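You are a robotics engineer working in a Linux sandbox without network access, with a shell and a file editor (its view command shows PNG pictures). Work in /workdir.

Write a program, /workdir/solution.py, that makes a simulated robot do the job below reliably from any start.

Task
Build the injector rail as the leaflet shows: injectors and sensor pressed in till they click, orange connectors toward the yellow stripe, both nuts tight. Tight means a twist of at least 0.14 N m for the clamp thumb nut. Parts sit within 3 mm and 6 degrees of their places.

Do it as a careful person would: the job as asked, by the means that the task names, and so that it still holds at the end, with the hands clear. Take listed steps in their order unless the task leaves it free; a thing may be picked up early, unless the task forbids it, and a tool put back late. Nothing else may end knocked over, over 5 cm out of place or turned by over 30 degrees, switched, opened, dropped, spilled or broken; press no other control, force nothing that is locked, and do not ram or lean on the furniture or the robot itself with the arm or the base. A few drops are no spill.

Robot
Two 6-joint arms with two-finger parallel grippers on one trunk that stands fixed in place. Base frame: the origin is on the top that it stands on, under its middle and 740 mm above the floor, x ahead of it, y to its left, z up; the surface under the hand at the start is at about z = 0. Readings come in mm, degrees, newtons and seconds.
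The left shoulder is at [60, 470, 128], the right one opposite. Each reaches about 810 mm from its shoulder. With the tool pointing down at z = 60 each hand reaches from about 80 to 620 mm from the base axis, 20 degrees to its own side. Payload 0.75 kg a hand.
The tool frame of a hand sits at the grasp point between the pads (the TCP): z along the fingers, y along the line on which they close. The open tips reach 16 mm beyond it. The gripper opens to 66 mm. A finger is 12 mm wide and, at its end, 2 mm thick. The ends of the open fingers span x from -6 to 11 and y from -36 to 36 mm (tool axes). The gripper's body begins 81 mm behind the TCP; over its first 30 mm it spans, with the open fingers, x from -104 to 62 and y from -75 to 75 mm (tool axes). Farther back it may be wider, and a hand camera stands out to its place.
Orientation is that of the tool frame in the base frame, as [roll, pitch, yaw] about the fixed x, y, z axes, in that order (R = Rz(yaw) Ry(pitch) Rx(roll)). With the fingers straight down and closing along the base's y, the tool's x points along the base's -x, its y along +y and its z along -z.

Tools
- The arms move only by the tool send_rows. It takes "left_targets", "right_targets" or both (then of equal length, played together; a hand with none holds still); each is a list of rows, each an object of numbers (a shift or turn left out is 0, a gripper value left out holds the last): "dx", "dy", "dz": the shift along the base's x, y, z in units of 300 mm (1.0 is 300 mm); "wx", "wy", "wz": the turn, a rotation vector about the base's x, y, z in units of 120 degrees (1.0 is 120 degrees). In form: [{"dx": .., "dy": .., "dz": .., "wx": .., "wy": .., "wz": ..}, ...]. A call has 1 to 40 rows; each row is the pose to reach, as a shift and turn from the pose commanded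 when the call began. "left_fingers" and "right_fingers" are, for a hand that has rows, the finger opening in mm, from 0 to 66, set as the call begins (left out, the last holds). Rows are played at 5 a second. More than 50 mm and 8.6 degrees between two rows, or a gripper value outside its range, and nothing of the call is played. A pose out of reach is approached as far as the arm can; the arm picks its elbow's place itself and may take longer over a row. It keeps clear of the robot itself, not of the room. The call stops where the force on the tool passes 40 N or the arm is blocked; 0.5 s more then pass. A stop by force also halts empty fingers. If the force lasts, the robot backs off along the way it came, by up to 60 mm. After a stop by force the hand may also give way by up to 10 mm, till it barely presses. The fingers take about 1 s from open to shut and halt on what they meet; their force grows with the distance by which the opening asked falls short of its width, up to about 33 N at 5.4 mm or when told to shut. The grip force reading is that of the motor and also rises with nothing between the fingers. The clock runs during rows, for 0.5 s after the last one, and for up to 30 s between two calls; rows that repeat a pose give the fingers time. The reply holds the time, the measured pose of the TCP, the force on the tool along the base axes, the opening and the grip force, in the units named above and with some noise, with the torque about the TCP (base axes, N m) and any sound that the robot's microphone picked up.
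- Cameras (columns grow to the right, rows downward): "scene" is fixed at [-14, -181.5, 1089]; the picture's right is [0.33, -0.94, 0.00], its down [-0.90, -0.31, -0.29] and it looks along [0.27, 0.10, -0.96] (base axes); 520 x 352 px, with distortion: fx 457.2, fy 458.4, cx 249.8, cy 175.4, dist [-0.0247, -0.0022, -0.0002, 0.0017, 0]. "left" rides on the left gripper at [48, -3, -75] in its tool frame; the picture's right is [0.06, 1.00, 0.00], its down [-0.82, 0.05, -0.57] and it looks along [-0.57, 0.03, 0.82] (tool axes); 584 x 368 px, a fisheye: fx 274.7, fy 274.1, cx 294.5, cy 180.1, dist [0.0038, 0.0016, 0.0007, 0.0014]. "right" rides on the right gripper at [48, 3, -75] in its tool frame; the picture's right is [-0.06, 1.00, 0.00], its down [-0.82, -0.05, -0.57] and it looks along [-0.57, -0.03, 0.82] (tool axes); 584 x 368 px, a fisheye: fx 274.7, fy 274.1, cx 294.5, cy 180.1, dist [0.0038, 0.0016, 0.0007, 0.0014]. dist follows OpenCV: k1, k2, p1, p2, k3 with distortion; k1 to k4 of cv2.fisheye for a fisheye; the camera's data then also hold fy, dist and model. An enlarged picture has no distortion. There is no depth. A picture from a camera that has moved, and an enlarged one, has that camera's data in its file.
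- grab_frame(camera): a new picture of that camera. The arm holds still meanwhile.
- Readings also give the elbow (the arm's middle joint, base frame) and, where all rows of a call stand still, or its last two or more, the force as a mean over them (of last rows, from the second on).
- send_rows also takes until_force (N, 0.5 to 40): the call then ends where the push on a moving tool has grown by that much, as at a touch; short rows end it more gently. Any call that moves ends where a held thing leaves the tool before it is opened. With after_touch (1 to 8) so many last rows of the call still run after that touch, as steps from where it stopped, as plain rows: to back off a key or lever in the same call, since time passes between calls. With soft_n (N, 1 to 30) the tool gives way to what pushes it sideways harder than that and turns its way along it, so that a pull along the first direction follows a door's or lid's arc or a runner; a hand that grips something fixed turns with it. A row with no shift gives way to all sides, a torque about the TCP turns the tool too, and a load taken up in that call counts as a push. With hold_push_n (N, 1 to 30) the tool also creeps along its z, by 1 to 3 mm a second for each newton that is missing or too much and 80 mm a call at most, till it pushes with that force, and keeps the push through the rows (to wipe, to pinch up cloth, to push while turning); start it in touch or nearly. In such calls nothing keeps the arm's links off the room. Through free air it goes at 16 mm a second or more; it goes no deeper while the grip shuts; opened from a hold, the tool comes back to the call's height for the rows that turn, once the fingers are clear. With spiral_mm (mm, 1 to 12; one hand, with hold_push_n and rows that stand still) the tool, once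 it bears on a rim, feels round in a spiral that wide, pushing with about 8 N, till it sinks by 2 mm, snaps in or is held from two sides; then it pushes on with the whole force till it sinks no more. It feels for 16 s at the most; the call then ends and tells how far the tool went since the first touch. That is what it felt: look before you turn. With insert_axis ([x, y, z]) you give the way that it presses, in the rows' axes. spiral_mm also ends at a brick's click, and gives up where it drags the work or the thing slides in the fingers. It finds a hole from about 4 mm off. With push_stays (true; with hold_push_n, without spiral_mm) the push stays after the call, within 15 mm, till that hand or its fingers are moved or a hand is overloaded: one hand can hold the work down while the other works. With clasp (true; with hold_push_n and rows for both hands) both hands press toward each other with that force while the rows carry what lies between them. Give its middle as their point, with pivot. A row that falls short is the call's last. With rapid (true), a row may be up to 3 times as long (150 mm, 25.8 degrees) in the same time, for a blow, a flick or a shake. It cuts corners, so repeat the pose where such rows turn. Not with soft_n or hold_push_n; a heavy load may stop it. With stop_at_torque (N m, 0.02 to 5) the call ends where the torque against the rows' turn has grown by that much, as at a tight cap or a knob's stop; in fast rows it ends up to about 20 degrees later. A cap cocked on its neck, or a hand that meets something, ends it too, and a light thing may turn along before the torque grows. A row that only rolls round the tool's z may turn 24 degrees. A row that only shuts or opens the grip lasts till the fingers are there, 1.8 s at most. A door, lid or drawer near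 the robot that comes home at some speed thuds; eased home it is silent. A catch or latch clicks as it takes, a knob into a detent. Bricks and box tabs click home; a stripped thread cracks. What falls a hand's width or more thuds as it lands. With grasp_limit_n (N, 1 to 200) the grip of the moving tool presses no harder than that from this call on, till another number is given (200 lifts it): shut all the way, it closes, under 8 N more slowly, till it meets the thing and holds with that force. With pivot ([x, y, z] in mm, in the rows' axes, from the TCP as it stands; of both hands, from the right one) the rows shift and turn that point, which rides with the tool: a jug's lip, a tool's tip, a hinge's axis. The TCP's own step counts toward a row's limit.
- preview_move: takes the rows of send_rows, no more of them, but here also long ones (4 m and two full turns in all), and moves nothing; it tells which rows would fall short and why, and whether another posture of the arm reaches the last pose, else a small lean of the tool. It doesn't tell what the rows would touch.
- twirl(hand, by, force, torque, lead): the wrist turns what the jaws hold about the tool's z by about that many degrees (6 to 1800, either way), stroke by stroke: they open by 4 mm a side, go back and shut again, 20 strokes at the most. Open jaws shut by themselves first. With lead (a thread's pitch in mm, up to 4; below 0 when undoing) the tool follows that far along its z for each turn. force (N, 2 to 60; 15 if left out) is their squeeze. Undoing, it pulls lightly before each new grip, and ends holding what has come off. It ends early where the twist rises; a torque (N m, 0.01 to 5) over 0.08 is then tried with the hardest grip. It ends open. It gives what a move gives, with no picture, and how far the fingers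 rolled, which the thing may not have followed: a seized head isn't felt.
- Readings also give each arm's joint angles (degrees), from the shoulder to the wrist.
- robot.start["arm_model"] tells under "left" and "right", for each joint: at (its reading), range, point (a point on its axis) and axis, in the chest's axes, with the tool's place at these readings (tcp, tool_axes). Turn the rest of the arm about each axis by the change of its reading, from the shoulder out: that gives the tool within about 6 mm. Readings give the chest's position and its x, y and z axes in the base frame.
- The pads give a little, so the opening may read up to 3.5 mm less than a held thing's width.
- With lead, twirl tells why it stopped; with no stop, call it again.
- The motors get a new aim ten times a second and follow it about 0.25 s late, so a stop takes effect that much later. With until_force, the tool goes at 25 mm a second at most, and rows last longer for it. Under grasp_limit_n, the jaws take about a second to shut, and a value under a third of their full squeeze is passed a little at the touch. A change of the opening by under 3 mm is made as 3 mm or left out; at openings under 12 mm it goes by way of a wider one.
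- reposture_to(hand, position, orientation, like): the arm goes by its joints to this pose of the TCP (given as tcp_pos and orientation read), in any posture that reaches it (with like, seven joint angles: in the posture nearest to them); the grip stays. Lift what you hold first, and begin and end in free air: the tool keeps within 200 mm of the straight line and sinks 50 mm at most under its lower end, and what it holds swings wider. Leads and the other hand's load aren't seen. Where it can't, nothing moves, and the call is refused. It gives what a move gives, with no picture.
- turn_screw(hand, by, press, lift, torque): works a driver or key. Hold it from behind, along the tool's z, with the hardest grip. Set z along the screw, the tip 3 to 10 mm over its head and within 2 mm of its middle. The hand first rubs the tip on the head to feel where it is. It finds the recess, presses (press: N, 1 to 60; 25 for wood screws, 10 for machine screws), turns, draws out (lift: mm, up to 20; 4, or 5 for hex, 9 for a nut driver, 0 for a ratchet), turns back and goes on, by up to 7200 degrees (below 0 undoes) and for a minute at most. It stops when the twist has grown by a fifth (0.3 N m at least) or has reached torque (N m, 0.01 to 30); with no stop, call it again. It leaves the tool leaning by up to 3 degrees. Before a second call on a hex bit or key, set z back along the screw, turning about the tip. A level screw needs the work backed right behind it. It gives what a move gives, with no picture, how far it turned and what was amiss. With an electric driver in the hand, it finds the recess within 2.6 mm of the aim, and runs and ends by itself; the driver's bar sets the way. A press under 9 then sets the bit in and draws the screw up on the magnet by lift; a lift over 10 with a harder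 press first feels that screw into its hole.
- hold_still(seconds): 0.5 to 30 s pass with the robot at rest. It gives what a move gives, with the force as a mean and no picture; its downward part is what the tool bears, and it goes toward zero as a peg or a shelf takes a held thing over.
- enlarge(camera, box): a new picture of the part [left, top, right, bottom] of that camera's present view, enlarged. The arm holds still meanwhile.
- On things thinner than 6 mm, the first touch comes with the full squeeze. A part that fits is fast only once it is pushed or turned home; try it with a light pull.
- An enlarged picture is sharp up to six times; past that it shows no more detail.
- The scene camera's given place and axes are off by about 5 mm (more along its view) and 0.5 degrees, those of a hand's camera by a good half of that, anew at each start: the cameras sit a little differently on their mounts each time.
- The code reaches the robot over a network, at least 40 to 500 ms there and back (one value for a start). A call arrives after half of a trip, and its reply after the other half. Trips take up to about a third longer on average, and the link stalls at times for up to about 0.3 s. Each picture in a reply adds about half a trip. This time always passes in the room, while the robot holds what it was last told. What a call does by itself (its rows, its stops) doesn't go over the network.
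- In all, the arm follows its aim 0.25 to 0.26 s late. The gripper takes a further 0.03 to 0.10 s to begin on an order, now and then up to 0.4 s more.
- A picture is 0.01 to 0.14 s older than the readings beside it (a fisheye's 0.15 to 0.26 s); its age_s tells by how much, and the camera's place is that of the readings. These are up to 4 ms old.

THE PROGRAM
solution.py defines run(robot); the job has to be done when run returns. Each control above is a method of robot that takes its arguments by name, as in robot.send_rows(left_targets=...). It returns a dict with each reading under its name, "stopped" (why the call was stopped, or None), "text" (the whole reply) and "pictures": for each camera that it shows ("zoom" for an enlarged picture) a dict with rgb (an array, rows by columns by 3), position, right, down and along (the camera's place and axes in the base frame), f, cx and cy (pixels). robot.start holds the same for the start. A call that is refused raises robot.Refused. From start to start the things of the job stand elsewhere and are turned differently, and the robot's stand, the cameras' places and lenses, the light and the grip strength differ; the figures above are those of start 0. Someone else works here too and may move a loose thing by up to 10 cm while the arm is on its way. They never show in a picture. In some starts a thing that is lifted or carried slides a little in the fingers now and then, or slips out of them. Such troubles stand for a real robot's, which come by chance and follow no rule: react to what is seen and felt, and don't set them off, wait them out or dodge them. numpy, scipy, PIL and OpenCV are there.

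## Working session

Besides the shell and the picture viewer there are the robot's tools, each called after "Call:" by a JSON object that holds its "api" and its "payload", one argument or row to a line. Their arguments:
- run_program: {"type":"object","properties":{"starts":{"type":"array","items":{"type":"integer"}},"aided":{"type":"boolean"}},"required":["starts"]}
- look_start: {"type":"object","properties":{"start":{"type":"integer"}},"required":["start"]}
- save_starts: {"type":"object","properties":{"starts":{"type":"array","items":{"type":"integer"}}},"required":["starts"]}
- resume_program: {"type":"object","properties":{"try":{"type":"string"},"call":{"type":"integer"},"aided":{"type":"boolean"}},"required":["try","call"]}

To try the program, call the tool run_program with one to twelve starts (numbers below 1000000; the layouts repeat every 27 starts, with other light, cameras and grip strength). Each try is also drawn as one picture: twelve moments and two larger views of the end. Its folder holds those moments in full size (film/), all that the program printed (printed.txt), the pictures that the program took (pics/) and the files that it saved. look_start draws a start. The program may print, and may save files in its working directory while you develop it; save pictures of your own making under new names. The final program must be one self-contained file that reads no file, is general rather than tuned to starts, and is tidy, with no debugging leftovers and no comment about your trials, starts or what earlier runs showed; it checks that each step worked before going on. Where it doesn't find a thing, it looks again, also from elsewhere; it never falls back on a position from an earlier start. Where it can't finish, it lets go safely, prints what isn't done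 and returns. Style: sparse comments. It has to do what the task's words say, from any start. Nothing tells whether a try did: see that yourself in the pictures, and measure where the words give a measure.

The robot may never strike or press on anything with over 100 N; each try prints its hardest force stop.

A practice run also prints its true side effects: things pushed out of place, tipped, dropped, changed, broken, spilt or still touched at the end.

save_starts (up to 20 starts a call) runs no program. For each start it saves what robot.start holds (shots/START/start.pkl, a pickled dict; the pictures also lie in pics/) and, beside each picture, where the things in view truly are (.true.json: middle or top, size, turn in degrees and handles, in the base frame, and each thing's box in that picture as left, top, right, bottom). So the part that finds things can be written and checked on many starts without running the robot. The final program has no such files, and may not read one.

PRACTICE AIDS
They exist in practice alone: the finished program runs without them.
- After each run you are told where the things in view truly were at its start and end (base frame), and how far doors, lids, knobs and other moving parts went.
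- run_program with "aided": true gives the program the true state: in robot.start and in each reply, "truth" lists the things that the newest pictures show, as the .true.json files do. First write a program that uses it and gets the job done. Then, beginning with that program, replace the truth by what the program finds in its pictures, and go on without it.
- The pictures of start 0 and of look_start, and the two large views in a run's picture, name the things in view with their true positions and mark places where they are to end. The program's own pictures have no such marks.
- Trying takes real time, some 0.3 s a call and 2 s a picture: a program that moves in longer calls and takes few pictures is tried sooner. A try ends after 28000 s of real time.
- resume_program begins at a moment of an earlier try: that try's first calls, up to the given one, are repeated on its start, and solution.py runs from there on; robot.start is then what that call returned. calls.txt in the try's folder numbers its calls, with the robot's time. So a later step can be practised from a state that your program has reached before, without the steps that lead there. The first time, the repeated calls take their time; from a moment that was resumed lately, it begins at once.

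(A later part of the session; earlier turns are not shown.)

```bash
cd /workdir; sed -n 275,330p src/i_job.py; echo ------; cat src/e_detect.py; diff -r src src_071 | head -80
```

```text
            high = min(high + 10, HIGHEST[5] - 5)
        return low, high

    def overhand(self, thing, poses, height, opening, aversion=lambda G: 0):
        """Takes a hand over a thing, coaxial, so that it can turn it through these poses; gives the arm and the grasp."""
        best = np.inf, None, None
        for arm, azimuth in itertools.product(self.arms, range(0, 360, 10)):
            G = pose(downward(azimuth), Z * (height + 16))
            tools = np.array(poses) @ G
            cost = self.strain(arm, tools, True).max() + arm.parked + aversion(G)
            if cost < best[0]:
                cost += max(self.crowding(T, opening, thing) for T in tools)
            if cost < best[0] and len(poses) > 1:
                low, high = self.sweep(arm, arm.solve(tools[0]), opening, thing)
                cost += 0 if low <= arm.solve(tools[1])[5] <= high else 20
            if cost < best[0]:
                best = cost, arm, G
        _, arm, G = best
        if not arm:
            raise Trouble('cannot reach over the ' + thing.kind)
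        arm.grip(opening)
        self.go(arm, shift(0, 0, 28) @ poses[0] @ G)
        return arm, G

    def lodged(self, arm):
        """Whether the held thing has already entered one of its places."""
        x, y, z = (inv(self.rail.T) @ arm.tool @ arm.hold)[:3, 3]
        return z < ENTRY[arm.held.kind] - 3 and any(np.hypot(x - place, y) < 3.5 for place in self.vacant(arm.held.kind))

    def recover(self):
        """Frees the hands after a mishap; what they still hold stays in its place or goes back to where it was taken."""
        for arm in self.arms:
            thing, place = arm.held, arm.tool[:3, 3]
            if thing:
                with suppress(Trouble):
                    arm.grip(*GRIPS[thing.kind][3:], 6)
                    if arm.gripping:
                        self.let_go(arm) if self.lodged(arm) else self.lay_down(arm, arm.taken_at)
                        place = thing.middle
                self.lose(thing, place)
                arm.held = None
            if not arm.parked:
                arm.grip(min(66, max(arm.opening + 8, 24)), rows=3)
                arm.arrive(self.raised(arm, arm.q, 130))


# ---------------------------------------------------------------- the job


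class Job(Handler):
    def put_seal(self):
        thing = next((thing for thing in self.of('seal') if thing.seat is not None and sits(thing.seat)), None)
        if thing:
            arm, _ = self.overhand(thing, [thing.T], 13, 26)
        else:
            arm, thing, seat = self.fetch('seal')
------
# ---------------------------------------------------------------- spotting things by their colours

# Redness and yellowness, against the table's, at a colour's paler and deeper end; tolerance; least brightness.
TINTS = {'red': ((.45, -.08), (1.2, -.1), .16, -1.5), 'orange': ((.33, .35), (.6, .85), .12, -1.2), 'yellow': ((.07, .55), (.1, 1.2), .12, -.8),
         'brass': ((.08, .29), (.2, .7), .07, -1), 'wood': ((.1, .14), (.13, .2), .05, -.7), 'green': ((-.28, .12), (-.9, .45), .15, -1.5),
         'blue': ((-.25, -.4), (-.55, -.9), .15, -1.2), 'steel': ((-.06, -.12), (-.1, -.24), .05, -.6), 'white': ((-.03, -.09), (-.06, -.14), .05, -.1)}


def patch(xs, ys, z):
    return np.array(list(itertools.product(xs, ys, [z])), float)


def border(x0, x1, y0, y1, z, out):
    """Points round a rectangle, that far outside it: as many at its ends as along its sides."""
    xs, ys = np.linspace(x0, x1, 7)[1:-1], np.linspace(y0, y1, 7)[1:-1]
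    return np.vstack([patch(xs, (y0 - out, y1 + out), z), patch((x0 - out, x1 + out), ys, z)])


def lying(radius, roll=0):
    return shift(0, 0, radius) @ spin(Y * 90) @ spin(Z * roll)


FACE = spin(X * 63.2)
# For each kind: where it shows which colour, or does not; the first colour is the one to go by.
LOOKS = {
    'leaflet': [('white', apply(FACE, border(-210, 210, 0, 297, 0, -9))), ('not white', apply(FACE, border(-210, 210, 0, 297, 0, 14))),
                ('not white', patch(range(-200, 201, 50), [-8], 0)), ('white', apply(FACE, patch(range(-200, 201, 50), [8], 0)))],
    'rail': [('red', border(-108, 146, -17, 17, 32, -4)), ('not red', border(-108, 146, -17, 17, 20, 12)), ('yellow', patch(range(-72, 73, 18), [-32], 4))],
    'long block': [('wood', border(-100, 100, -35, 35, 30, -4)), ('not wood', border(-100, 100, -35, 35, 24, 7))],
    'square block': [('wood', border(-30, 30, -30, 30, 18, -4)), ('not wood', border(-30, 30, -30, 30, 14, 7))],
    'bar': [('steel', border(-106, 106, -11, 11, 8, -3)), ('not steel', border(-106, 106, -11, 11, 6, 5)), ('not steel', patch(PORTS, [0], 8))],
    'injector': [('orange', patch((-3, 3), (16, 21), 48)), ('black', np.vstack([ring(8, z, n=6) for z in (44, 56)])),
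                 ('brass', np.vstack([ring(1.5, z, n=2) for z in (67, 74)])), ('not black', ring(18, 50, n=6))],
    'sensor': [('blue', np.vstack([ring(5, z, n=4) for z in (25, 33)])), ('brass', np.vstack([ring(2, 5, n=3), ring(4, 14, n=3)])), ('black', ring(2, 43, n=3))],
    'nut': [('brass', ring(7.5, 13, n=8)), ('not brass', ring(17, 10, n=10)), ('not black', ring(17, 10, n=10))],
    'seal': [('green', ring(6.5, 7, n=8)), ('not green', ring(15, 5, n=8))],
}
RESTS = {'injector': [lying(11, -10), lying(11, 190), shift(0, 0, 3)], 'sensor': [lying(10.4)], 'seal': [np.eye(4)], 'nut': [np.eye(4)]}
TUMBLED = {'seal': [lying(9)], 'nut': [lying(11), shift(0, 0, 16) @ spin(X * 180)]}
TABLE = np.stack(np.meshgrid(np.arange(-60., 720, 4), np.arange(-680., 681, 4), [0.], indexing='ij'), -1)[:, :, 0]


class View:
    """A wide picture as maps of colours; fingers, arms and the leaflet are left out."""

    def __init__(self, picture, leaflets=()):
        self.picture, self.eye = picture, inv(picture.pose)
        r, g, b = np.log(cv2.GaussianBlur(picture.rgb.astype('f4'), (0, 0), .6) + 8).transpose(2, 0, 1)
        tone = np.dstack([r - g, g - b, (r + g + b) / 3])
        self.clear = np.pad(np.ones(np.array(r.shape) - 2, 'f4'), 1)
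        for leaflet in leaflets:
            corners = leaflet.shape[0].points
            edges = np.vstack([np.linspace(p, q, 9) for p, q in itertools.combinations(corners, 2)])
            c = apply(self.eye @ leaflet.T, edges)
            if (c[:, 2] > 0).any():
                outer = cv2.convexHull(picture.project(c[c[:, 2] > 0]).astype('i4'))
                cv2.fillConvexPoly(self.clear, outer, 0)
        at, weight = self.pixels(TABLE[25:120:2, 40:-40:2].reshape(-1, 3))
        table = tone[at][weight > 0] if (weight > 0).sum() > 30 else tone.reshape(-1, 3)
        tone -= np.median(table[table[:, 2] > np.percentile(table[:, 2], 85) - .5], 0)
        self.maps = {'black': (-(tone[..., 2] + .5) / .3).clip(0, 1)}
        for colour, (pale, deep, tolerance, darkest) in TINTS.items():
            d, span = tone[..., :2] - pale, np.subtract(deep, pale)
            d -= (d @ span / (span @ span)).clip(0, 1)[..., None] * span
            self.maps[colour] = np.exp(-(d ** 2).sum(2) / tolerance ** 2) * ((tone[..., 2] - darkest) / .2).clip(0, 1)
        for colour in ('steel', 'white'):
            self.maps[colour][picture.rgb.min(2) > 238] = 1
        self.maps.update({'not ' + colour: 1 - m for colour, m in self.maps.items()})
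        glint = cv2.morphologyEx(tone[..., 2], cv2.MORPH_TOPHAT, np.ones((21, 21))) > .18
        self.maps['brass'][glint & (picture.rgb[..., :2].min(2) > 222)] = 1
        bulk = cv2.morphologyEx((self.maps['black'] > .3).astype('u1'), cv2.MORPH_OPEN, np.ones((25, 25)))
        for _ in range(12):
            bulk = cv2.dilate(bulk, np.ones((5, 5))) & (self.maps['black'] > .1)
        self.clear *= 1 - cv2.dilate(bulk, np.ones((3, 3)))

    def pixels(self, points):
        """Where points show, and how well: near and steep is best."""
        c = apply(self.eye, points)
        u = (self.picture.project(c) + .5).clip(0, np.array(self.clear.shape[::-1]) - 1).astype(int)
        at = u[:, 1], u[:, 0]
        return at, self.clear[at] * (c[:, 2] > 10) * (400 * self.picture.pose[2, 3] / (c * c).sum(1)) ** 6


def shown(views, colour, points):
    """The share of those points (along the last axis but one) in sight that show a colour."""
    total, weight = 0, 1e-12
    for view in views:
        at, w = view.pixels(points.reshape(-1, 3))
        total, weight = total + w * view.maps[colour][at], weight + w
    share, seen = (total / weight).reshape(points.shape[:-1]), (weight > 1e-9).reshape(points.shape[:-1])
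    return share.mean(-1) / (.8 * seen.mean(-1) + .2)


def ground(points, things):
    """The height of the flat tops under these points."""
    top = np.zeros(points.shape[:-1])
    for thing in things:
        p = apply(inv(thing.T), points)
        for s in thing.shape:
            low, high = s.points.min(0), s.points.max(0)
            if len(s.points) == 8 and high[0] - low[0] > 50:
                top = np.maximum(top, ((p > low) & (p < high))[..., :2].all(-1) * (high[2] + thing.T[2, 3]))
    return top


def spot(kind, views, supports=(), near=None):
    """Where the views show things of a kind, on the table or on the supports: (score, pose), best first."""
    chance, found = np.random.default_rng(0), []
    level = ground(TABLE, supports)
    for rest in RESTS.get(kind, [np.eye(4)]):
        key = apply(rest, LOOKS[kind][0][1].mean(0))
        rest = shift(-key[0], -key[1], 0) @ rest
        probes = [(colour, apply(rest, points)) for colour, points in LOOKS[kind]]
        radius = max(norm(points[:, :2], axis=1).max() for _, points in probes)
        size = np.ptp(probes[0][1][:, :2], axis=0).prod() / 16
        mask = (shown(views, probes[0][0], (TABLE + Z * (level + key[2])[..., None])[:, :, None]) > .35).astype('u1')
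        count, labels = cv2.connectedComponents(cv2.dilate(mask, np.ones((3, 3))))

        def judge(H):
            c, s = np.cos(H[:, 3:]), np.sin(H[:, 3:])
            shares = [shown(views, colour, H[:, None, :3] + np.dstack([c * p[:, 0] - s * p[:, 1], s * p[:, 0] + c * p[:, 1], 0 * c + p[:, 2]]))
                      for colour, p in probes]
            return np.sqrt(shares[0] * np.prod(np.array(shares[1:]) + .03, 0) ** (1 / (len(shares) - 1)))

        for label in range(1, count):
            if mask[labels == label].sum() < max(2, size / 5):
                continue
            cells = np.c_[TABLE[labels == label][:, :2], level[labels == label]]
            n = int(radius * 30)
            H = np.c_[cells[chance.integers(len(cells), size=n)], chance.uniform(0, 2 * np.pi, n)]
            if near is not None:
                H = np.r_[apply(near, key * (1, 1, 0)), np.radians(heading(near[:3, 0]))] + chance.normal(0, (12, 12, 0, .03), (500, 4))
            for sigma in np.array([6, 4, 2.5, 1.5, 1]) * max(.5, radius / 70):
                H = np.repeat(H[np.argsort(-judge(H))[:12]], 20, 0)
                H[np.arange(240) % 20 > 0] += chance.normal(0, sigma * np.array([1, 1, 0, 1 / radius]), (228, 4))
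            scores = judge(H)
            x, y, z, yaw = H[scores.argmax()]
            found.append((scores.max(), shift(x, y, z) @ spin(Z * np.degrees(yaw)) @ rest))
    return sorted(found, key=lambda f: -f[0])


diff -r src/b_vision.py src_071/b_vision.py
30c30
<             self.maps[colour] = {'red': R - G, 'orange': 1.5 * np.minimum(R - G, 2.5 * (G - B)), 'yellow': G - B, 'brass': 2 * (G - B) + g - b,
---
>             self.maps[colour] = {'red': R - G, 'orange': 1.5 * np.minimum(R - G, 2.5 * (G - B)), 'yellow': G - B, 'brass': 2 * (G - B),
diff -r src/e_detect.py src_071/e_detect.py
69,70d68
<         glint = cv2.morphologyEx(tone[..., 2], cv2.MORPH_TOPHAT, np.ones((21, 21))) > .18
<         self.maps['brass'][glint & (picture.rgb[..., :2].min(2) > 222)] = 1
Only in src_071: final.py.txt
```

```bash
cd /workdir; cat src/f_move.py; cat src/g_plan.py; cat dev/ed.py; cat dev/build.sh; cat dev/x7.py; cat dev/x15.py; cat dev/devkit.py
```

```text
# ---------------------------------------------------------------- moving about


class Mover:
    """Keeps the arms clear of the things."""

    def __init__(self, robot):
        self.robot = robot
        self.arms = [Arm(robot, 'left'), Arm(robot, 'right')]
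        self.things = [Thing('pole', np.eye(4))] + [Thing('foot', shift(60, y, 0)) for y in (470, -470)]
        self.things += [Thing('wall', shift(780, 0, 0)), Thing('wall', spin(Z * 90))]
        self.place_wall()

    def place_wall(self):
        """The bench stands in a corner; the wall on the left is taken to be just past the arm's foot, or past the outermost thing."""
        y = self.arms[0].wall = max([590] + [thing.middle[1] + 190 for thing in self.of(*PLACES)])
        self.of('wall')[1].T[1, 3] = y

    def of(self, *kinds):
        return [t for t in self.things if t.kind in kinds]

    def others(self, *but):
        return [t for t in self.things if t not in but]

    def room(self, arm, q, floor=30., enough=25.):
        """The least gap between the arm, with what it holds, and the things or a floor."""
        elbow, wrist, _ = skeleton(q + arm.error[:6])
        tool = arm.tool_at(q)
        points = hand_points(arm.opening)
        if arm.held:
            points = np.vstack([points, apply(arm.hold, arm.held.cloud)])
        points = apply(tool, points)
        things = self.others(arm.held)
        gap = min(clearance(points, things, enough), points[:, 2].min() - floor + enough, arm.elbow_room(q))
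        forearm = apply(arm.base, np.linspace(elbow, wrist, 12))
        return min(gap, clearance(forearm, [t for t in things if t.kind != 'foot'], enough + 40) - 40)

    def raised(self, arm, q, height):
        """Postures that lift the tool to a height, giving way where the arm is too short or too near the wall."""
        out, T = [q], arm.tool_at(q)
        while T[2, 3] < height - 1:
            T = arm.within_reach(shift(0, 0, min(15, height - T[2, 3])) @ T)
            for _ in range(12):
                if arm.reaches(T):
                    break
                inward = unit((arm.base[:3, 3] - T[:3, 3]) * (1, 1, 0))
                if arm.solve(T)[2] < LOWEST[2]:
                    T = shift(*3 * inward) @ T
                elif arm.elbow_room(arm.solve(T)) <= 22:
                    T = shift(*-3 * inward) @ T
                else:
                    T = nudge(T, np.r_[0, 0, 0, np.cross(Z, inward) * (1.5 if arm.solve(T)[4] > HIGHEST[4] else -1.5)])
            if not arm.reaches(T) or np.abs(arm.solve(T) - out[-1]).max() > 25:
                break
            out.append(arm.solve(T))
        return out

    def free(self, arm, a, b, gap):
        return all(self.room(arm, q) >= gap for q in [a] + arm.steps(a, b, 20)[::-1])

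    def route(self, arm, goal):
        """The legs of a way to a posture: up, across and down."""
        low = min(arm.tool[2, 3], arm.tool_at(goal)[2, 3])
        chance = np.random.default_rng(0)
        for gap, detours in ((24, 0), (14, 0), (14, 25), (5, 25)):
            for height in low + np.array([0, 25, 50, 85, 130, 190]):
                up, down = self.raised(arm, arm.q, height), self.raised(arm, goal, height)[::-1]
                if min(self.room(arm, up[-1]), self.room(arm, down[0])) < gap:
                    continue
                if min(self.room(arm, q, 0) - min(3, self.room(arm, ends, 0) - 1) for leg, ends in ((up, arm.q), (down, goal)) for q in leg) < 0:
                    continue
                if self.free(arm, up[-1], down[0], gap):
                    return up[1:], down[:1], down[1:]
                for _ in range(detours):
                    via = ((up[-1] + down[0]) / 2 + chance.normal(0, (15, 25, 25, 15, 20, 50)) - (0, 20, 0, 0, 0, 0)).clip(LOWEST, HIGHEST)
                    if self.free(arm, via, up[-1], gap) and self.free(arm, via, down[0], gap):
                        return up[1:], [via, down[0]], down[1:]
        raise Trouble('no clear way for the %s arm' % arm.side)

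    def go(self, arm, T):
        T = arm.within_reach(T)
        if not arm.reaches(T, -1):
            raise Trouble('out of reach')
        for other in self.arms:
            if other is not arm and not other.parked:
                self.park(other)
        self.travel(arm, T)
        arm.parked = False

    def park(self, arm):
        self.travel(arm, pose(downward(), (270, 470 * arm.sign, 260)))
        arm.parked = True

    def travel(self, arm, T):
        arm.felt = 0.
        arm.arrive([q for leg in self.route(arm, arm.solve(T)) for q in leg + leg[-1:]])
# ---------------------------------------------------------------- choosing grasps

# For each part: height of the grasp on its axis, how far the fingertips go past it, the opening to come with and to shut to, squeeze.
GRIPS = {'seal': (8, 3, 29, 14.5, 200), 'injector': (71.5, 4.5, 27, 0, 20), 'sensor': (30, 4.5, 32, 0, 20),
         'bar': (4, 1, 33, 0, 15), 'nut': (10, 6.5, 33, 0, 10)}
WIDTH = {'seal': 18, 'injector': 9, 'sensor': 21, 'bar': 22, 'nut': 22}  # between the fingers
NOZZLE = 13
SINK = {'injector': 22, 'sensor': 8}  # how far the hand goes on down once the part has entered its port


def upright(T):
    return T[2, 2] > .7


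def inverted(T):
    return T[2, 2] < -.7


def turned(seat, step=15):
    return [seat @ spin(Z * a) for a in range(0, 360, step)]


def grasp_pose(kind, azimuth, lean, height):
    """The tool's pose in the part's frame."""
    depth, pad = GRIPS[kind][1], 0 if kind == 'nut' else PAD
    if kind in ('seal', 'bar', 'nut') and abs(lean) < 60:
        depth -= (8.3 - pad) * abs(np.sin(np.radians(lean)))
    return pose(downward(azimuth, lean), Z * height) @ shift(-pad, 0, depth - 16)


def grasps(kind, T, final):
    """Grasps of a part that rests at T, each with how awkward it is; only final ones can take it to its place."""
    height, up = GRIPS[kind][0] - 2.5 * (kind == 'seal' and not final), heading(T[2, :2])
    if kind == 'bar':
        return [(shift(x, 0, 0) @ grasp_pose(kind, azimuth, lean, height), abs(lean) / 15 + abs(x) / 4)
                for azimuth in (0, 180) for lean in (0, -12, 12, -24, 24) + (-40, 40) * (not final) for x in (0,) + (-40, 40) * (not final)]
    if kind in TUMBLED and final and not upright(T):
        return []
    if kind == 'nut' and inverted(T):
        over = shift(0, 0, 18) @ spin(X * 180)
        return [(over @ G, cost) for G, cost in grasps(kind, T @ over, final)]
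    if upright(T):
        level = [azimuth for azimuth in up + np.arange(0, 360, 15) if abs(T[2, :3] @ downward(azimuth)[:, 1]) < .1]
        most = {'nut': 0, 'seal': 24}.get(kind, 90) if final else 90
        return [(grasp_pose(kind, azimuth, lean, height), abs(lean) / 8 + (lean / 10) ** 2 * (final and kind == 'seal'))
                for azimuth in level for lean in (0, -12, 12, -24, 24, 40, -49) if abs(lean) <= most]
    if kind in TUMBLED:
        ways = [(0, lean, height) for lean in (40, 49, 70, 90, 115)]
    else:
        heights = [height] + [NOZZLE] * (kind == 'injector' and not final)
        ways = list(itertools.product((0, -15, 15, -30, 30), (45, 52, 60, 70, 90) + (110, 130) * (not final), heights))
    return [(grasp_pose(kind, up + side + roll, lean * sign, at), abs(roll) / 12 + abs(lean - 56) / 20 + 3 * (sign < 0 and kind == 'injector') + 3 * (at != height))
            for side, sign in ((0, 1), (180, -1)) for roll, lean, at in ways]


class Planner(Mover):
    def __init__(self, robot):
        super().__init__(robot)
        self.tried = []
        blade = FINGER[::5] + 16 * Y
        self.hull = np.vstack([lattice(*PALM, 40), lattice((30, 63), (-10, 10), (-95, -66), 40), lattice((-105, -40), (-23, 23), (-140, -80), 70),
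                               blade, blade * (1, -1, 1)])

    def strain(self, arm, poses, fine=False):
        """How near the arm is to its limits, its foot and the wall, at these poses and just over them; for fine work a bent elbow is steadier."""
        q = np.array([arm.solve(poses), arm.solve(shift(0, 0, 25) @ poses)])
        q[1, ..., 2] = q[1, ..., 2].clip(LOWEST[2])
        hand = self.hull @ poses[..., :3, :3].swapaxes(-1, -2) + poses[..., None, :3, 3] - arm.base[:3, 3] * (1, 1, 0)
        foot = np.hypot((np.hypot(hand[..., 0], hand[..., 1]) - 104).clip(0), (hand[..., 2] - 72).clip(0)).min(-1) - 8
        spare = np.concatenate([np.minimum(q - LOWEST, HIGHEST - q).min(0), np.stack([foot, arm.elbow_room(q).min(0) - 22], -1)], -1)
        cost = (1 - spare / (10, 10, 22, 20, 12, 10, 14, 30)).clip(0) @ (2, 2, 4, 2, 2, 3, 5, 2) + (35 - q[0, ..., 4]).clip(0) / 8
        return np.where(spare.min(-1) < 0, np.inf, cost + fine * (68 - q[0, ..., 2]).clip(0) / 4)

    def staleness(self, poses):
        """A cost for each time that such tool poses have been tried before."""
        return 2 * sum((norm(poses[..., :3, 3] - T[:3, 3], axis=-1) < 10) & ((poses[..., :3, :3] * T[:3, :3]).sum((-1, -2)) > 2.6) for T in self.tried)

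    def crowding(self, T, opening, thing, lenient=False):
        """How near the open hand is to other things, at T and on its way there."""
        points, floor = apply(T, hand_points(opening)), min(0, thing.bottom(thing.T))
        if points[:, 2].min() < floor + 1 or apply(T, HAND_BODY)[:, 2].min() < floor + 9 - 4 * lenient:
            return np.inf
        gap = clearance(np.vstack([points, points[::2] + 12 * Z, points[1::2] + 25 * Z]), self.others(thing), 10)
        return np.inf if gap < 1.5 - lenient else (10 - gap) / 3

    def gape(self, T, thing):
        """The cost of coming at a thing, and the opening to come with; in a tight spot the backs of the fingers may brush what is beside it."""
        wide, width = GRIPS[thing.kind][2], WIDTH[thing.kind]
        cost = self.crowding(T, wide, thing)
        return (cost, wide) if cost < np.inf else (3 * self.crowding(T, width, thing) + 2, width + 6)

    def carry(self, thing, T, targets, limit=np.inf, fine=False):
        """The best way to take a thing from T to one of the target poses: (cost, arm, grasp, target), or None."""
        opening, targets, best, options = GRIPS[thing.kind][2], np.array(targets), None, []
        for G, cost in grasps(thing.kind, T, fine):
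            for arm in self.arms:
                total = cost + self.strain(arm, T @ G) + self.strain(arm, targets @ G, fine) + self.staleness(T @ G) + self.staleness(targets @ G)
                options += [(total[k], arm, G, k) for k in np.flatnonzero(total < limit)]
        at_pick, weighed, sunk = {}, 0, shift(0, 0, -SINK.get(thing.kind, 0) * fine)
        for total, arm, G, k in sorted(options, key=lambda o: o[0]):
            if total >= limit or (best and weighed > 60):
                break
            if id(G) not in at_pick:
                at_pick[id(G)] = self.gape(T @ G, thing)[0]
            total += at_pick[id(G)]
            if total < limit:
                total += self.crowding(sunk @ targets[k] @ G, opening - 3, thing)
                weighed += 1
            if total < limit:
                limit, best = total, (total, arm, G, targets[k])
        return best

    def free_spots(self, thing, goal):
        """Places on the table that both the arm nearest the thing and the arm nearest its goal reach, best first."""
        giver, taker = (min(self.arms, key=lambda arm: norm(arm.base[:3, 3] - p)) for p in (thing.middle, goal))
        spots, out = [], []
        for x, y in itertools.product(range(120, 500, 25), range(-400, 401, 25)):
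            away = {arm: norm(arm.base[:2, 3] - (x, y)) for arm in self.arms}
            farthest = max(away[giver], away[taker], 480)
            if farthest < 580 and min(away.values()) > 260:
                gap = clearance(ring(thing.radius * .7, 8, x, y, 12), self.others(thing), 70)
                if gap > 22:
                    spots.append((farthest / 15 - gap / 10 + norm(thing.middle[:2] - (x, y)) / 400, x, y))
        for _, x, y in sorted(spots):
            if all(np.hypot(x - u, y - v) > 60 for u, v in out):
                out.append((x, y))
        return out[:10]

    def relay(self, thing, targets, limit):
        """The best first leg to a free spot on the table from where a thing can go on to its targets, or None."""
        if limit < 2.5:
            return None
        round_one, spots = thing.kind in TUMBLED, self.free_spots(thing, targets[0, :3, 3])
        usual = max(RESTS.get(thing.kind, [np.eye(4)])[:2], key=lambda R: R[2, :3] @ thing.T[2, :3])
        best = None
        # A seal or nut that cannot be stood up at once is first laid on its side, facing a better way.
        for rest in [usual] + TUMBLED.get(thing.kind, [])[:not upright(thing.T)]:
            direct = rest is usual
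            rest = shift(*-apply(rest, thing.centre)[:2], 0) @ rest
            for count, (x, y) in enumerate(spots):
                for yaw in [0] if round_one and direct else range(0, 360, 30):
                    T = shift(x, y, 0) @ spin(Z * yaw) @ rest
                    second = self.carry(thing, T, targets if direct else turned(shift(x, y, 0), 30), limit, fine=direct)
                    first = second and self.carry(thing, thing.T, turned(T) if round_one else [T], (limit - second[0]) * 2)
                    if first:
                        limit, best = second[0] + first[0] / 2, first
                if best and count >= 2:
                    break
            if best:
                return best


def sub(path, a, b, n=1):
    path = '/workdir/src/' + path
    s = open(path).read(); assert s.count(a) == n, (path, a, s.count(a)); open(path, 'w').write(s.replace(a, b))
def between_marks(path, a, b, new):
    path = '/workdir/src/' + path
    s = open(path).read(); assert s.count(a) == 1, (a, s.count(a)); i = s.index(a); j = s.index(b, i + 1) if b else len(s)
    open(path, 'w').write(s[:i] + new + s[j:])
#!/bin/bash
# build.sh EXPERIMENT : sources + aids + experiment -> solution.py
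cd /workdir; cat src/[a-z]_*.py dev/devkit.py $1 > solution.py; python3 -m py_compile solution.py
def run(robot):
    go_through(Job(robot))
def run(robot):
    J = resumed(robot, '/workdir/runs/067_start67/step08.pkl')
    old = Arm.drive
    def drive(self, goals, pace=40., learn=.12, relax=True):
        q0, a0 = self.q, self.aim
        old(self, goals, pace, learn, relax)
        if learn == .4:
            log('    want', goals[-1] - q0, 'got', self.q - q0, 'aim-q', self.aim - self.q, 'F', self.force, self.torque)
    Arm.drive = drive
    try:
        J.find_rail(); J.stand('sensor')
    except Exception:
        import traceback; log(traceback.format_exc())
    for a in J.arms: log(a.lag, a.q, SAG * levers(a.q))
# ---- development aids
import pickle as _pk, os as _os, time as _time
np.set_printoptions(precision=2, suppress=True, linewidth=200)
TIME_CAP = 2900
_F = open('out.txt', 'w', buffering=1); _N = [0]; _os.makedirs('dbg', exist_ok=True)
def log(*a): print(*a, file=_F)
def dump(tag, picture, items=(), screens=()):
    im = np.ascontiguousarray(picture.rgb[:, :, ::-1]); eye = inv(picture.pose)
    for (shape, T), col in zip(items, [(0, 255, 255), (255, 255, 0), (255, 0, 255), (0, 255, 0)] * 9):
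        for x, y in outline(shape, eye @ T, picture, [(s, eye @ S) for s, S in screens])[1]:
            cv2.circle(im, (int(x * 16), int(y * 16)), 10, col, -1, cv2.LINE_AA, 4)
    _N[0] += 1; name = f'dbg/{_N[0]:03d}_{tag.replace(" ", "_")}'
    cv2.imwrite(name + '.jpg', im, [1, 92])
    _pk.dump(dict(data=picture.data, pose=picture.pose, items=[T for _, T in items], screens=screens and [S for _, S in screens]), open(name + '.pkl', 'wb'))
    return _N[0]
def truth_things(truth):
    out = []
    for t in truth:
        c, yaw, n = np.array(t['centre']), t['yaw'], t['name']; flat = pose(turn(Z * yaw), c * [1, 1, 0])
        if n == 'injector rail body': out.append(Thing('rail', flat @ shift(-12.5, 0, 0)))
        elif n == 'injector seal': out.append(Thing('seal', flat))
        elif n == 'clamp bar': out.append(Thing('bar', flat))
        elif n == 'clamp thumb nut': out.append(Thing('nut', flat))
        elif n == 'injector block': out.append(Thing('long block', flat))
        elif n == 'sensor block': out.append(Thing('square block', flat))
        elif n == 'leaflet': out.append(Thing('leaflet', flat @ shift(0, -96.5, 0)))
        elif n == 'gas injector': out.append(Thing('injector', flat @ shift(0, 0, 11) @ spin(-Z * 90) @ spin(Y * 90) @ spin(-Z * 10) @ shift(0, -7, -39)))
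        elif n == 'pressure sensor': out.append(Thing('sensor', flat @ shift(0, 0, 10.4) @ spin(Y * 90) @ shift(0, 0, -23)))
    return out
NAMES = {'seal': 'injector seal', 'injector': 'gas injector', 'sensor': 'pressure sensor', 'bar': 'clamp bar', 'nut': 'clamp thumb nut', 'rail': 'injector rail body'}
def tr(arm, kind, p):
    if 'truth' not in arm.robot.start: return ''
    c = [t for t in arm.robot.grab_frame(camera=arm.side).get('truth', []) if t['name'] == NAMES[kind]]
    if not c: return None
    t = min(c, key=lambda t: norm(np.array(t['centre'][:2]) - p[:2])); return t['centre'], t['yaw'], t.get('tilt')
def says(arm): return ' | '.join(l for l in arm.reply['text'].split('\n') if not l.startswith(('left', 'right', 'chest', 'time_s')))
def save(J, name=None):
    name = name or 'step%02d' % len(J.fitted)
    _pk.dump((J.cal.x, J.cal.P, J.fitted, [(t.kind, t.T, t.seat) for t in J.things], [(a.aim, a.lag, a.parked, a.hold, a.held and J.things.index(a.held), a.taken_at) for a in J.arms]), open(name + '.pkl', 'wb'))
    log('SAVED', name, max(a.reply['time_s'] for a in J.arms), 'cpu %.0f' % _time.process_time())
def restore(J, path):
    x, P, J.fitted, things, arms = _pk.load(open(path, 'rb')); J.things = []
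    for k, T, seat in things:
        t = Thing(k, T); J.things.append(t); t.seat = seat
    J.rail = J.of('rail')[0]; J.cal = Calibration(J.arms, J.rail); J.cal.x, J.cal.P = x, P; J.cal.publish(); J.reshape(); J.surveyed = True
    if not J.of('wall'): J.things += [Thing('wall', shift(780, 0, 0)), Thing('wall', spin(Z * 90))]; J.place_wall()
    J.arms[0].wall = J.of('wall')[1].T[1, 3]
    for a, (aim, lag, parked, hold, held, at) in zip(J.arms, arms): a.aim, a.lag, a.parked, a.hold, a.held, a.doubt, a.taken_at = aim, lag, parked, hold, held and J.things[held], 0, at
    return J
def resumed(robot, path):
    s = dict(robot.hold_still(seconds=.5)); s['pictures'] = {}
    for c in ('left', 'right'):
        r = robot.grab_frame(camera=c); s['pictures'][c] = r['pictures'][c]
    if 'truth' in r: s['truth'] = r['truth']
    robot.start = s
    return restore(Job(robot), path)
def go_through(J):
    try:
        J.work(); log('DONE')
    except Exception:
        import traceback; log(traceback.format_exc())
    J.withdraw()
```

```bash
cd /workdir; cat src/a_geom.py src/b_vision.py
```

```text
"""Builds the injector rail: seals, injectors, sensor, clamp bar and thumb nuts."""
import itertools
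from contextlib import suppress
from functools import cached_property, partial

import cv2
import numpy as np
from numpy.linalg import inv, norm
from scipy.spatial import ConvexHull

# ---------------------------------------------------------------- geometry (mm, degrees)

X, Y, Z = np.eye(3)


def turn(vector):
    return cv2.Rodrigues(np.radians(np.asarray(vector, float)))[0]


def angles(R):
    return np.degrees(cv2.Rodrigues(np.ascontiguousarray(R[:3, :3]))[0].ravel())


def pose(R=None, p=None):
    T = np.eye(4)
    if R is not None:
        T[:3, :3] = R
    if p is not None:
        T[:3, 3] = p
    return T


def shift(x, y, z):
    return pose(None, (x, y, z))


def spin(vector):
    return pose(turn(vector))


def apply(T, points):
    return np.asarray(points) @ T[:3, :3].T + T[:3, 3]


def unit(v):
    return v / (norm(v) + 1e-12)


def wrap(a):
    return (a + 180) % 360 - 180


def heading(v):
    return np.degrees(np.arctan2(v[1], v[0]))


def between(a, b):
    return np.degrees(np.arccos(np.clip(unit(a) @ unit(b), -1, 1)))


def swing(a, b):
    """The least turn that takes direction a to direction b."""
    return turn(unit(np.cross(a, b)) * between(a, b))


def nudge(T, x, centre=(0, 0, 0)):
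    """T shifted by x[:3] and turned by x[3:] about its own point centre."""
    R, c = turn(x[3:]), apply(T, centre)
    return pose(R, c - R @ c + x[:3]) @ T


def difference(A, B, centre=(0, 0, 0)):
    return np.r_[apply(A, centre) - apply(B, centre), angles(A[:3, :3] @ B[:3, :3].T)]


def spread_along(R, sigmas):
    """The covariance of a pose whose shifts and turns along the axes R have these spreads."""
    A = np.kron(np.eye(2), R[:3, :3]) * sigmas
    return A @ A.T


def downward(yaw=0, pitch=0, roll=0):
    return turn(Z * yaw) @ np.diag([-1., 1, -1]) @ turn(Y * pitch) @ turn(X * roll)


def ring(r, z, x=0, y=0, n=40):
    a = np.arange(n) * 2 * np.pi / n
    return np.c_[x + r * np.cos(a), y + r * np.sin(a), np.full(n, z)]


class Solid:
    """A convex piece, or the rim of a hole; with a colour, its outline is looked for in pictures."""

    def __init__(self, points, colour=None):
        self.points, self.colour = np.array(points, float), colour
        self.planes = None if str(colour).startswith('lit') else np.unique(ConvexHull(self.points).equations.round(5), axis=0)


def hole(r, z, colour, x=0):
    return Solid(ring(r, z, x), colour)


def lathe(profile, colour=None, x=0):
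    return Solid(np.vstack([ring(r, z, x) for r, z in profile]), colour)


def rod(r, z0, z1, colour=None, x=0):
    return lathe([(r, z0), (r, z1)], colour, x)


def box(xs, ys, zs, colour=None):
    return Solid(list(itertools.product(xs, ys, zs)), colour)


def rounded_box(xs, ys, zs, r, colour):
    corner = [(.4 * r, 0), (.8 * r, .2 * r), (r, .8 * r)]
    P = lathe([(a, zs[0] + b) for a, b in corner] + [(a, zs[1] - b) for a, b in corner[::-1]]).points
    P[:, :2] += np.where(P[:, :2] > 0, (xs[1] - r, ys[1] - r), (xs[0] + r, ys[0] + r))
    return Solid(P, colour)


# ---------------------------------------------------------------- the parts, each in its own frame

PORTS, STUDS, SENSOR_PORT = (-60, -20, 20, 60), (-94, 94), 128
RAIL_TOP, SHOULDER, STUD_TOP = 34, 75, 90
PLACES = {'seal': PORTS, 'injector': PORTS, 'sensor': [SENSOR_PORT], 'bar': [0], 'nut': STUDS}  # in the leaflet's order
SHAPES = {
    'rail': [box((-108, 146), (-16.85, 16.85), (4, RAIL_TOP)), box((-108, 146), (-16.85, 16.85), (RAIL_TOP - .1, RAIL_TOP), 'red'),
             box((-80, 80), (-36, -24), (3.9, 4.1), 'yellow'), box((-125, 163), (-40, 40), (0, 3.8)), box((-138, -108), (-9, 9), (10, 28)),
             hole(5, RAIL_TOP, 'lit', SENSOR_PORT)]
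            + [hole(9.2, RAIL_TOP, 'lit', x) for x in PORTS] + [hole(5.2, RAIL_TOP - 5, 'lit bore', x) for x in PORTS]
            + [rod(r, z0, z1, None, x) for x in STUDS for r, z0, z1 in ((6.3, RAIL_TOP, SHOULDER), (3, SHOULDER, STUD_TOP))],
    'seal': [lathe([(8.2, 0), (9, .8), (9, 10.2), (8.2, 11)], 'green'), hole(5.35, 10.1, 'lit green')],
    'injector': [rod(4.9, 0, 26), lathe([(9.3, 25.8), (11.15, 27.6), (11.15, 36.8)]), lathe([(10.9, 36.8), (10.9, 58.9), (9.3, 60.5)], 'black'),
                 lathe([(4.45, 60.5), (4.45, 77), (3.45, 78)], 'brass'), rounded_box((-7.2, 7.2), (9, 25), (41.1, 54.5), 1.9, 'orange')],
    'sensor': [lathe([(3.9, 0), (4.9, 1), (4.9, 14.2)], 'brass'), lathe([(9.8, 14.2), (10.35, 14.8), (10.35, 18.4), (9.8, 19)], 'brass'),
               lathe([(8.4, 19), (10.35, 21), (10.35, 35.9), (8.1, 38.2)], 'blue'), lathe([(5.9, 38.2), (5.9, 45.5), (5.4, 46)], 'black')],
    'bar': [box((-106, 106), (-11, 11), (0, 8), 'steel')] + [hole(5.4, 8, 'lit', x) for x in PORTS] + [hole(3.5, 8, 'lit', x) for x in STUDS],
    'nut': [lathe([(10.5, 4.7), (11, 5.2), (11, 15.5), (10.5, 16)], 'brass'), rod(8, 0, 4.7, 'brass'), hole(3.3, 16, 'lit'), hole(3.3, 0, 'lit')],
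}


def fingers(opening, tips_only=False, colour='black'):
    blade = [(16, (-1.65, 8.3), (0, 1.85)), (-20, (-16.4, 16.9), (4.6, 13.8))] + [(-48, (-28, 27), (6, 29))] * (not tips_only)
    slide = [(-52, (-28, 10), (8, 70)), (-80, (-28, 27), (8, 70))]
    return [Solid([(x, s * (opening / 2 + y), z) for z, xs, ys in levels for x in xs for y in ys], colour)
            for levels in [blade] + [slide] * (not tips_only) for s in (-1, 1)]


# ---------------------------------------------------------------- pictures


class Picture:
    def __init__(self, data):
        self.data, self.rgb, self.f = data, data['rgb'], data['f']
        self.given = pose(np.array([data['right'], data['down'], data['along']]).T, data['position'])
        self.pose = self.given
        self.maps = {}

    def project(self, points):
        """Pixels of points in the camera's frame."""
        c, d = np.atleast_2d(points), self.data
        r = np.hypot(c[:, 0], c[:, 1]) + 1e-9
        if d.get('model') == 'fisheye':
            t = np.arctan2(r, c[:, 2])
            gain = t * np.polyval(np.r_[d['dist'][::-1], 1], t * t) / r
        else:
            gain = 1 / np.maximum(c[:, 2], 1e-3)
            if 'dist' in d:
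                gain = gain * np.polyval([d['dist'][1], d['dist'][0], 1], np.minimum(r * gain, 1) ** 2)
        return c[:, :2] * gain[:, None] * [self.f, d.get('fy', self.f)] + [d['cx'], d['cy']]

    def feature(self, colour):
        """A map that is higher on that colour than on what surrounds it."""
        if colour not in self.maps:
            image = cv2.GaussianBlur(self.rgb.astype('f4'), (0, 0), .8) + 12
            R, G, B = (image / 100).transpose(2, 0, 1)
            r, g, b = np.log(image).transpose(2, 0, 1)
            self.maps[colour] = {'red': R - G, 'orange': 1.5 * np.minimum(R - G, 2.5 * (G - B)), 'yellow': G - B, 'brass': 2 * (G - B) + g - b,
                                 'green': 1.5 * (g - r).clip(-.05), 'blue': b - r, 'steel': 3 * (b - r), 'wood': 3 * (r - b),
                                 'black': -(r + g + b) / 3, 'dark': -((r + g + b) / 3).clip(4.05), 'lit': r, 'lit bore': r, 'lit green': g}[colour]
        return self.maps[colour]

    def edges(self, pixels, normals, colours, blur):
        """How sharply each colour falls off outward at pixels (points x trials x 2), from -1 to 1."""
        out = np.zeros(pixels.shape[:2], 'f4')
        for colour in set(colours):
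            key, rows = (colour, round(blur, 1)), colours == colour
            if key not in self.maps:
                soft = cv2.GaussianBlur(self.feature(colour), (0, 0), blur)
                self.maps[key] = np.dstack([cv2.Sobel(soft, -1, 1, 0), cv2.Sobel(soft, -1, 0, 1)]) * np.float32(-.31 * np.hypot(blur, 1.2))
            slope = cv2.remap(self.maps[key], pixels[rows].astype('f4'), None, cv2.INTER_LINEAR)
            out[rows] = (slope * normals[rows, None]).sum(2)
        return out / (np.abs(out) + .15)


def hidden(points, eye, solids, margin):
    out = np.zeros(len(points), bool)
    for s in solids:
        if s.planes is not None:
            a = points @ s.planes[:, :3].T + s.planes[:, 3] - margin
            b = (eye - points) @ s.planes[:, :3].T
            t = -a / np.where(np.abs(b) < 1e-9, 1e-9, b)
            out |= np.where(b < 0, t, 0).max(1).clip(0) < np.where(b >= 0, t, 1).min(1)
    return out


def outline(shape, T, picture, screens=()):
    """The visible outline of a shape at T in the camera's frame: points, pixels, outward normals, colours."""
    P, D, C = [np.zeros((0, 3))], [np.zeros((0, 3))], []
    for s in shape:
        c = apply(T, s.points)
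        if s.colour is None or c[:, 2].max() < 20:
            continue
        hull = cv2.convexHull((1000 * c[:, :2] / c[:, 2:].clip(5)).astype('f4'), returnPoints=False)[:, 0]
        a, b = s.points[hull], s.points[np.roll(hull, -1)]
        length = norm(b - a, axis=1)
        end = np.cumsum(length)
        n = int(np.clip(end[-1] * picture.f / norm(c, axis=1).min() / 6, 16, 300))
        at = (np.arange(n) + .5) * end[-1] / n
        k = np.searchsorted(end, at)
        along = (b - a)[k] / length[k, None]
        P.append(b[k] - along * (end[k] - at)[:, None])
        D.append(-along if s.planes is None else along)
        C += [s.colour] * n
    P, D, C = np.vstack(P), np.vstack(D), np.array(C, str)
    c = apply(T, P)
    u = picture.project(c)
    t = picture.project(apply(T, P + .05 * D)) - u
    N = np.c_[t[:, 1], -t[:, 0]] / (norm(t, axis=1)[:, None] + 1e-12)
    keep = (c[:, 2] > 10) & (u > 4).all(1) & (u < np.array(picture.rgb.shape[1::-1]) - 5).all(1)
    eye, rim = inv(T)[:3, 3], np.char.startswith(C, 'lit') * np.sign(P[:, 2] - 1) + 5 * (C == 'lit bore')
    keep &= (C != 'lit bore') | (eye[2] - P[:, 2] > .7 * norm(eye - P, axis=1))
    keep[keep] = ~hidden((P + Z * rim[:, None])[keep], eye, shape, -.15)
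    brass = keep & (C == 'brass')
    keep[brass] = ~hidden(P[brass], 2 * P[brass] - eye, [s for s in shape if s.colour == 'brass'], -.15)
    for solids, S in screens:
        keep[keep] = ~hidden(apply(inv(S), c[keep]), inv(S)[:3, 3], solids, .4)
    return P[keep], u[keep], N[keep], C[keep]


class Fit:
    """Fits a shape's outline to a picture, from a guess with the given spread (mm, degrees; base axes).

    T is the pose in the base frame, count the outline's points in view, score the share of them found within slack,
    evidence a score that grows with their number, info how well the picture fixes the pose, and spread the doubt that is left.
    """

    def __init__(self, shape, guess, picture, screens=(), reach=6., spread=(5, 5, 5, 3, 3, 3), centre=None, slack=.25):
        self.T, self.score, self.evidence, self.count, self.centre = guess, 0., 0., 0, np.zeros(3)
        eye = inv(picture.pose)
        screens = [(solids, eye @ S) for solids, S in screens]
        P, u, N, C = outline(shape, eye @ guess, picture, screens)
        if len(P) < 12:
            return
        self.centre = centre = P.mean(0) if centre is None else np.asarray(centre, float)
        scale = picture.f / norm(apply(eye @ guess, centre))
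        prior = np.diag(1 / np.array(spread, float) ** 2) if np.ndim(spread) == 1 else inv(spread)
        T = guess
        if reach * scale > 5:
            step = max(1.2, reach * scale / 25)
            g = np.arange(-reach * scale, reach * scale + .1, step)
            grid = np.stack(np.meshgrid(g, g), -1).reshape(-1, 2)
            score = picture.edges(u[:, None] + grid, N, C, max(step, .5 * scale)).clip(0).mean(0)
            best = grid[(score * (1 - .15 * (grid ** 2).sum(1) / (reach * scale) ** 2)).argmax()]
            c = apply(guess, centre)
            J = (picture.project(apply(eye, c + np.eye(3))) - picture.project(apply(eye, c))).T
            T = shift(*np.linalg.solve(100 * J.T @ J + prior[:3, :3], 100 * J.T @ best)) @ guess
        for span in np.maximum(np.array([2.5, 2, 1.3, .8, .5, .4]).clip(0, reach) * scale, [4, 4, 3, 3, 2.5, 2]):
            P, u, N, C = outline(shape, eye @ T, picture, screens)
            if len(P) < 12:
                return
            t = np.linspace(-span, span, 41)
            S = picture.edges(u[:, None] + t[:, None] * N[:, None], N, C, max(.7, span / 8))
            S[:, 1:-1] *= (S[:, 1:-1] >= S[:, :-2]) & (S[:, 1:-1] > S[:, 2:])
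            S = S[:, 1:-1] * (1 - .4 * (t[1:-1] / span) ** 2)
            d, sure = t[1:-1][S.argmax(1)], (2 * S.max(1) - .3).clip(0, 1)
            J = np.stack([((picture.project(apply(eye @ nudge(T, .01 * e, centre), P)) - u) * N).sum(1) * 100 for e in np.eye(6)], 1)
            pull, x = prior @ difference(T, guess, centre), np.zeros(6)
            for tolerance in span / np.array([1, 2, 3, 4]):
                H = J.T * sure / (1 + ((d - J @ x) / tolerance) ** 2) ** 2 / max(2, span / 2) ** 2
                x = np.linalg.solve(H @ J + prior, H @ d - pull)
            T = nudge(T, x, centre)
        found = (sure > .2) & (np.abs(d - J @ x) < max(1.2, slack * scale, picture.f / 650))
        self.shares = {colour: found[C == colour].mean() for colour in set(C)}
        weights = [(C == colour).sum() ** .5 for colour in self.shares]
        self.score = np.average(list(self.shares.values()), weights=weights)
        self.evidence = (self.score - .4) * sum(weights)
        self.T, self.count, self.info, self.spread = T, len(P), H @ J, inv(H @ J + prior)
```

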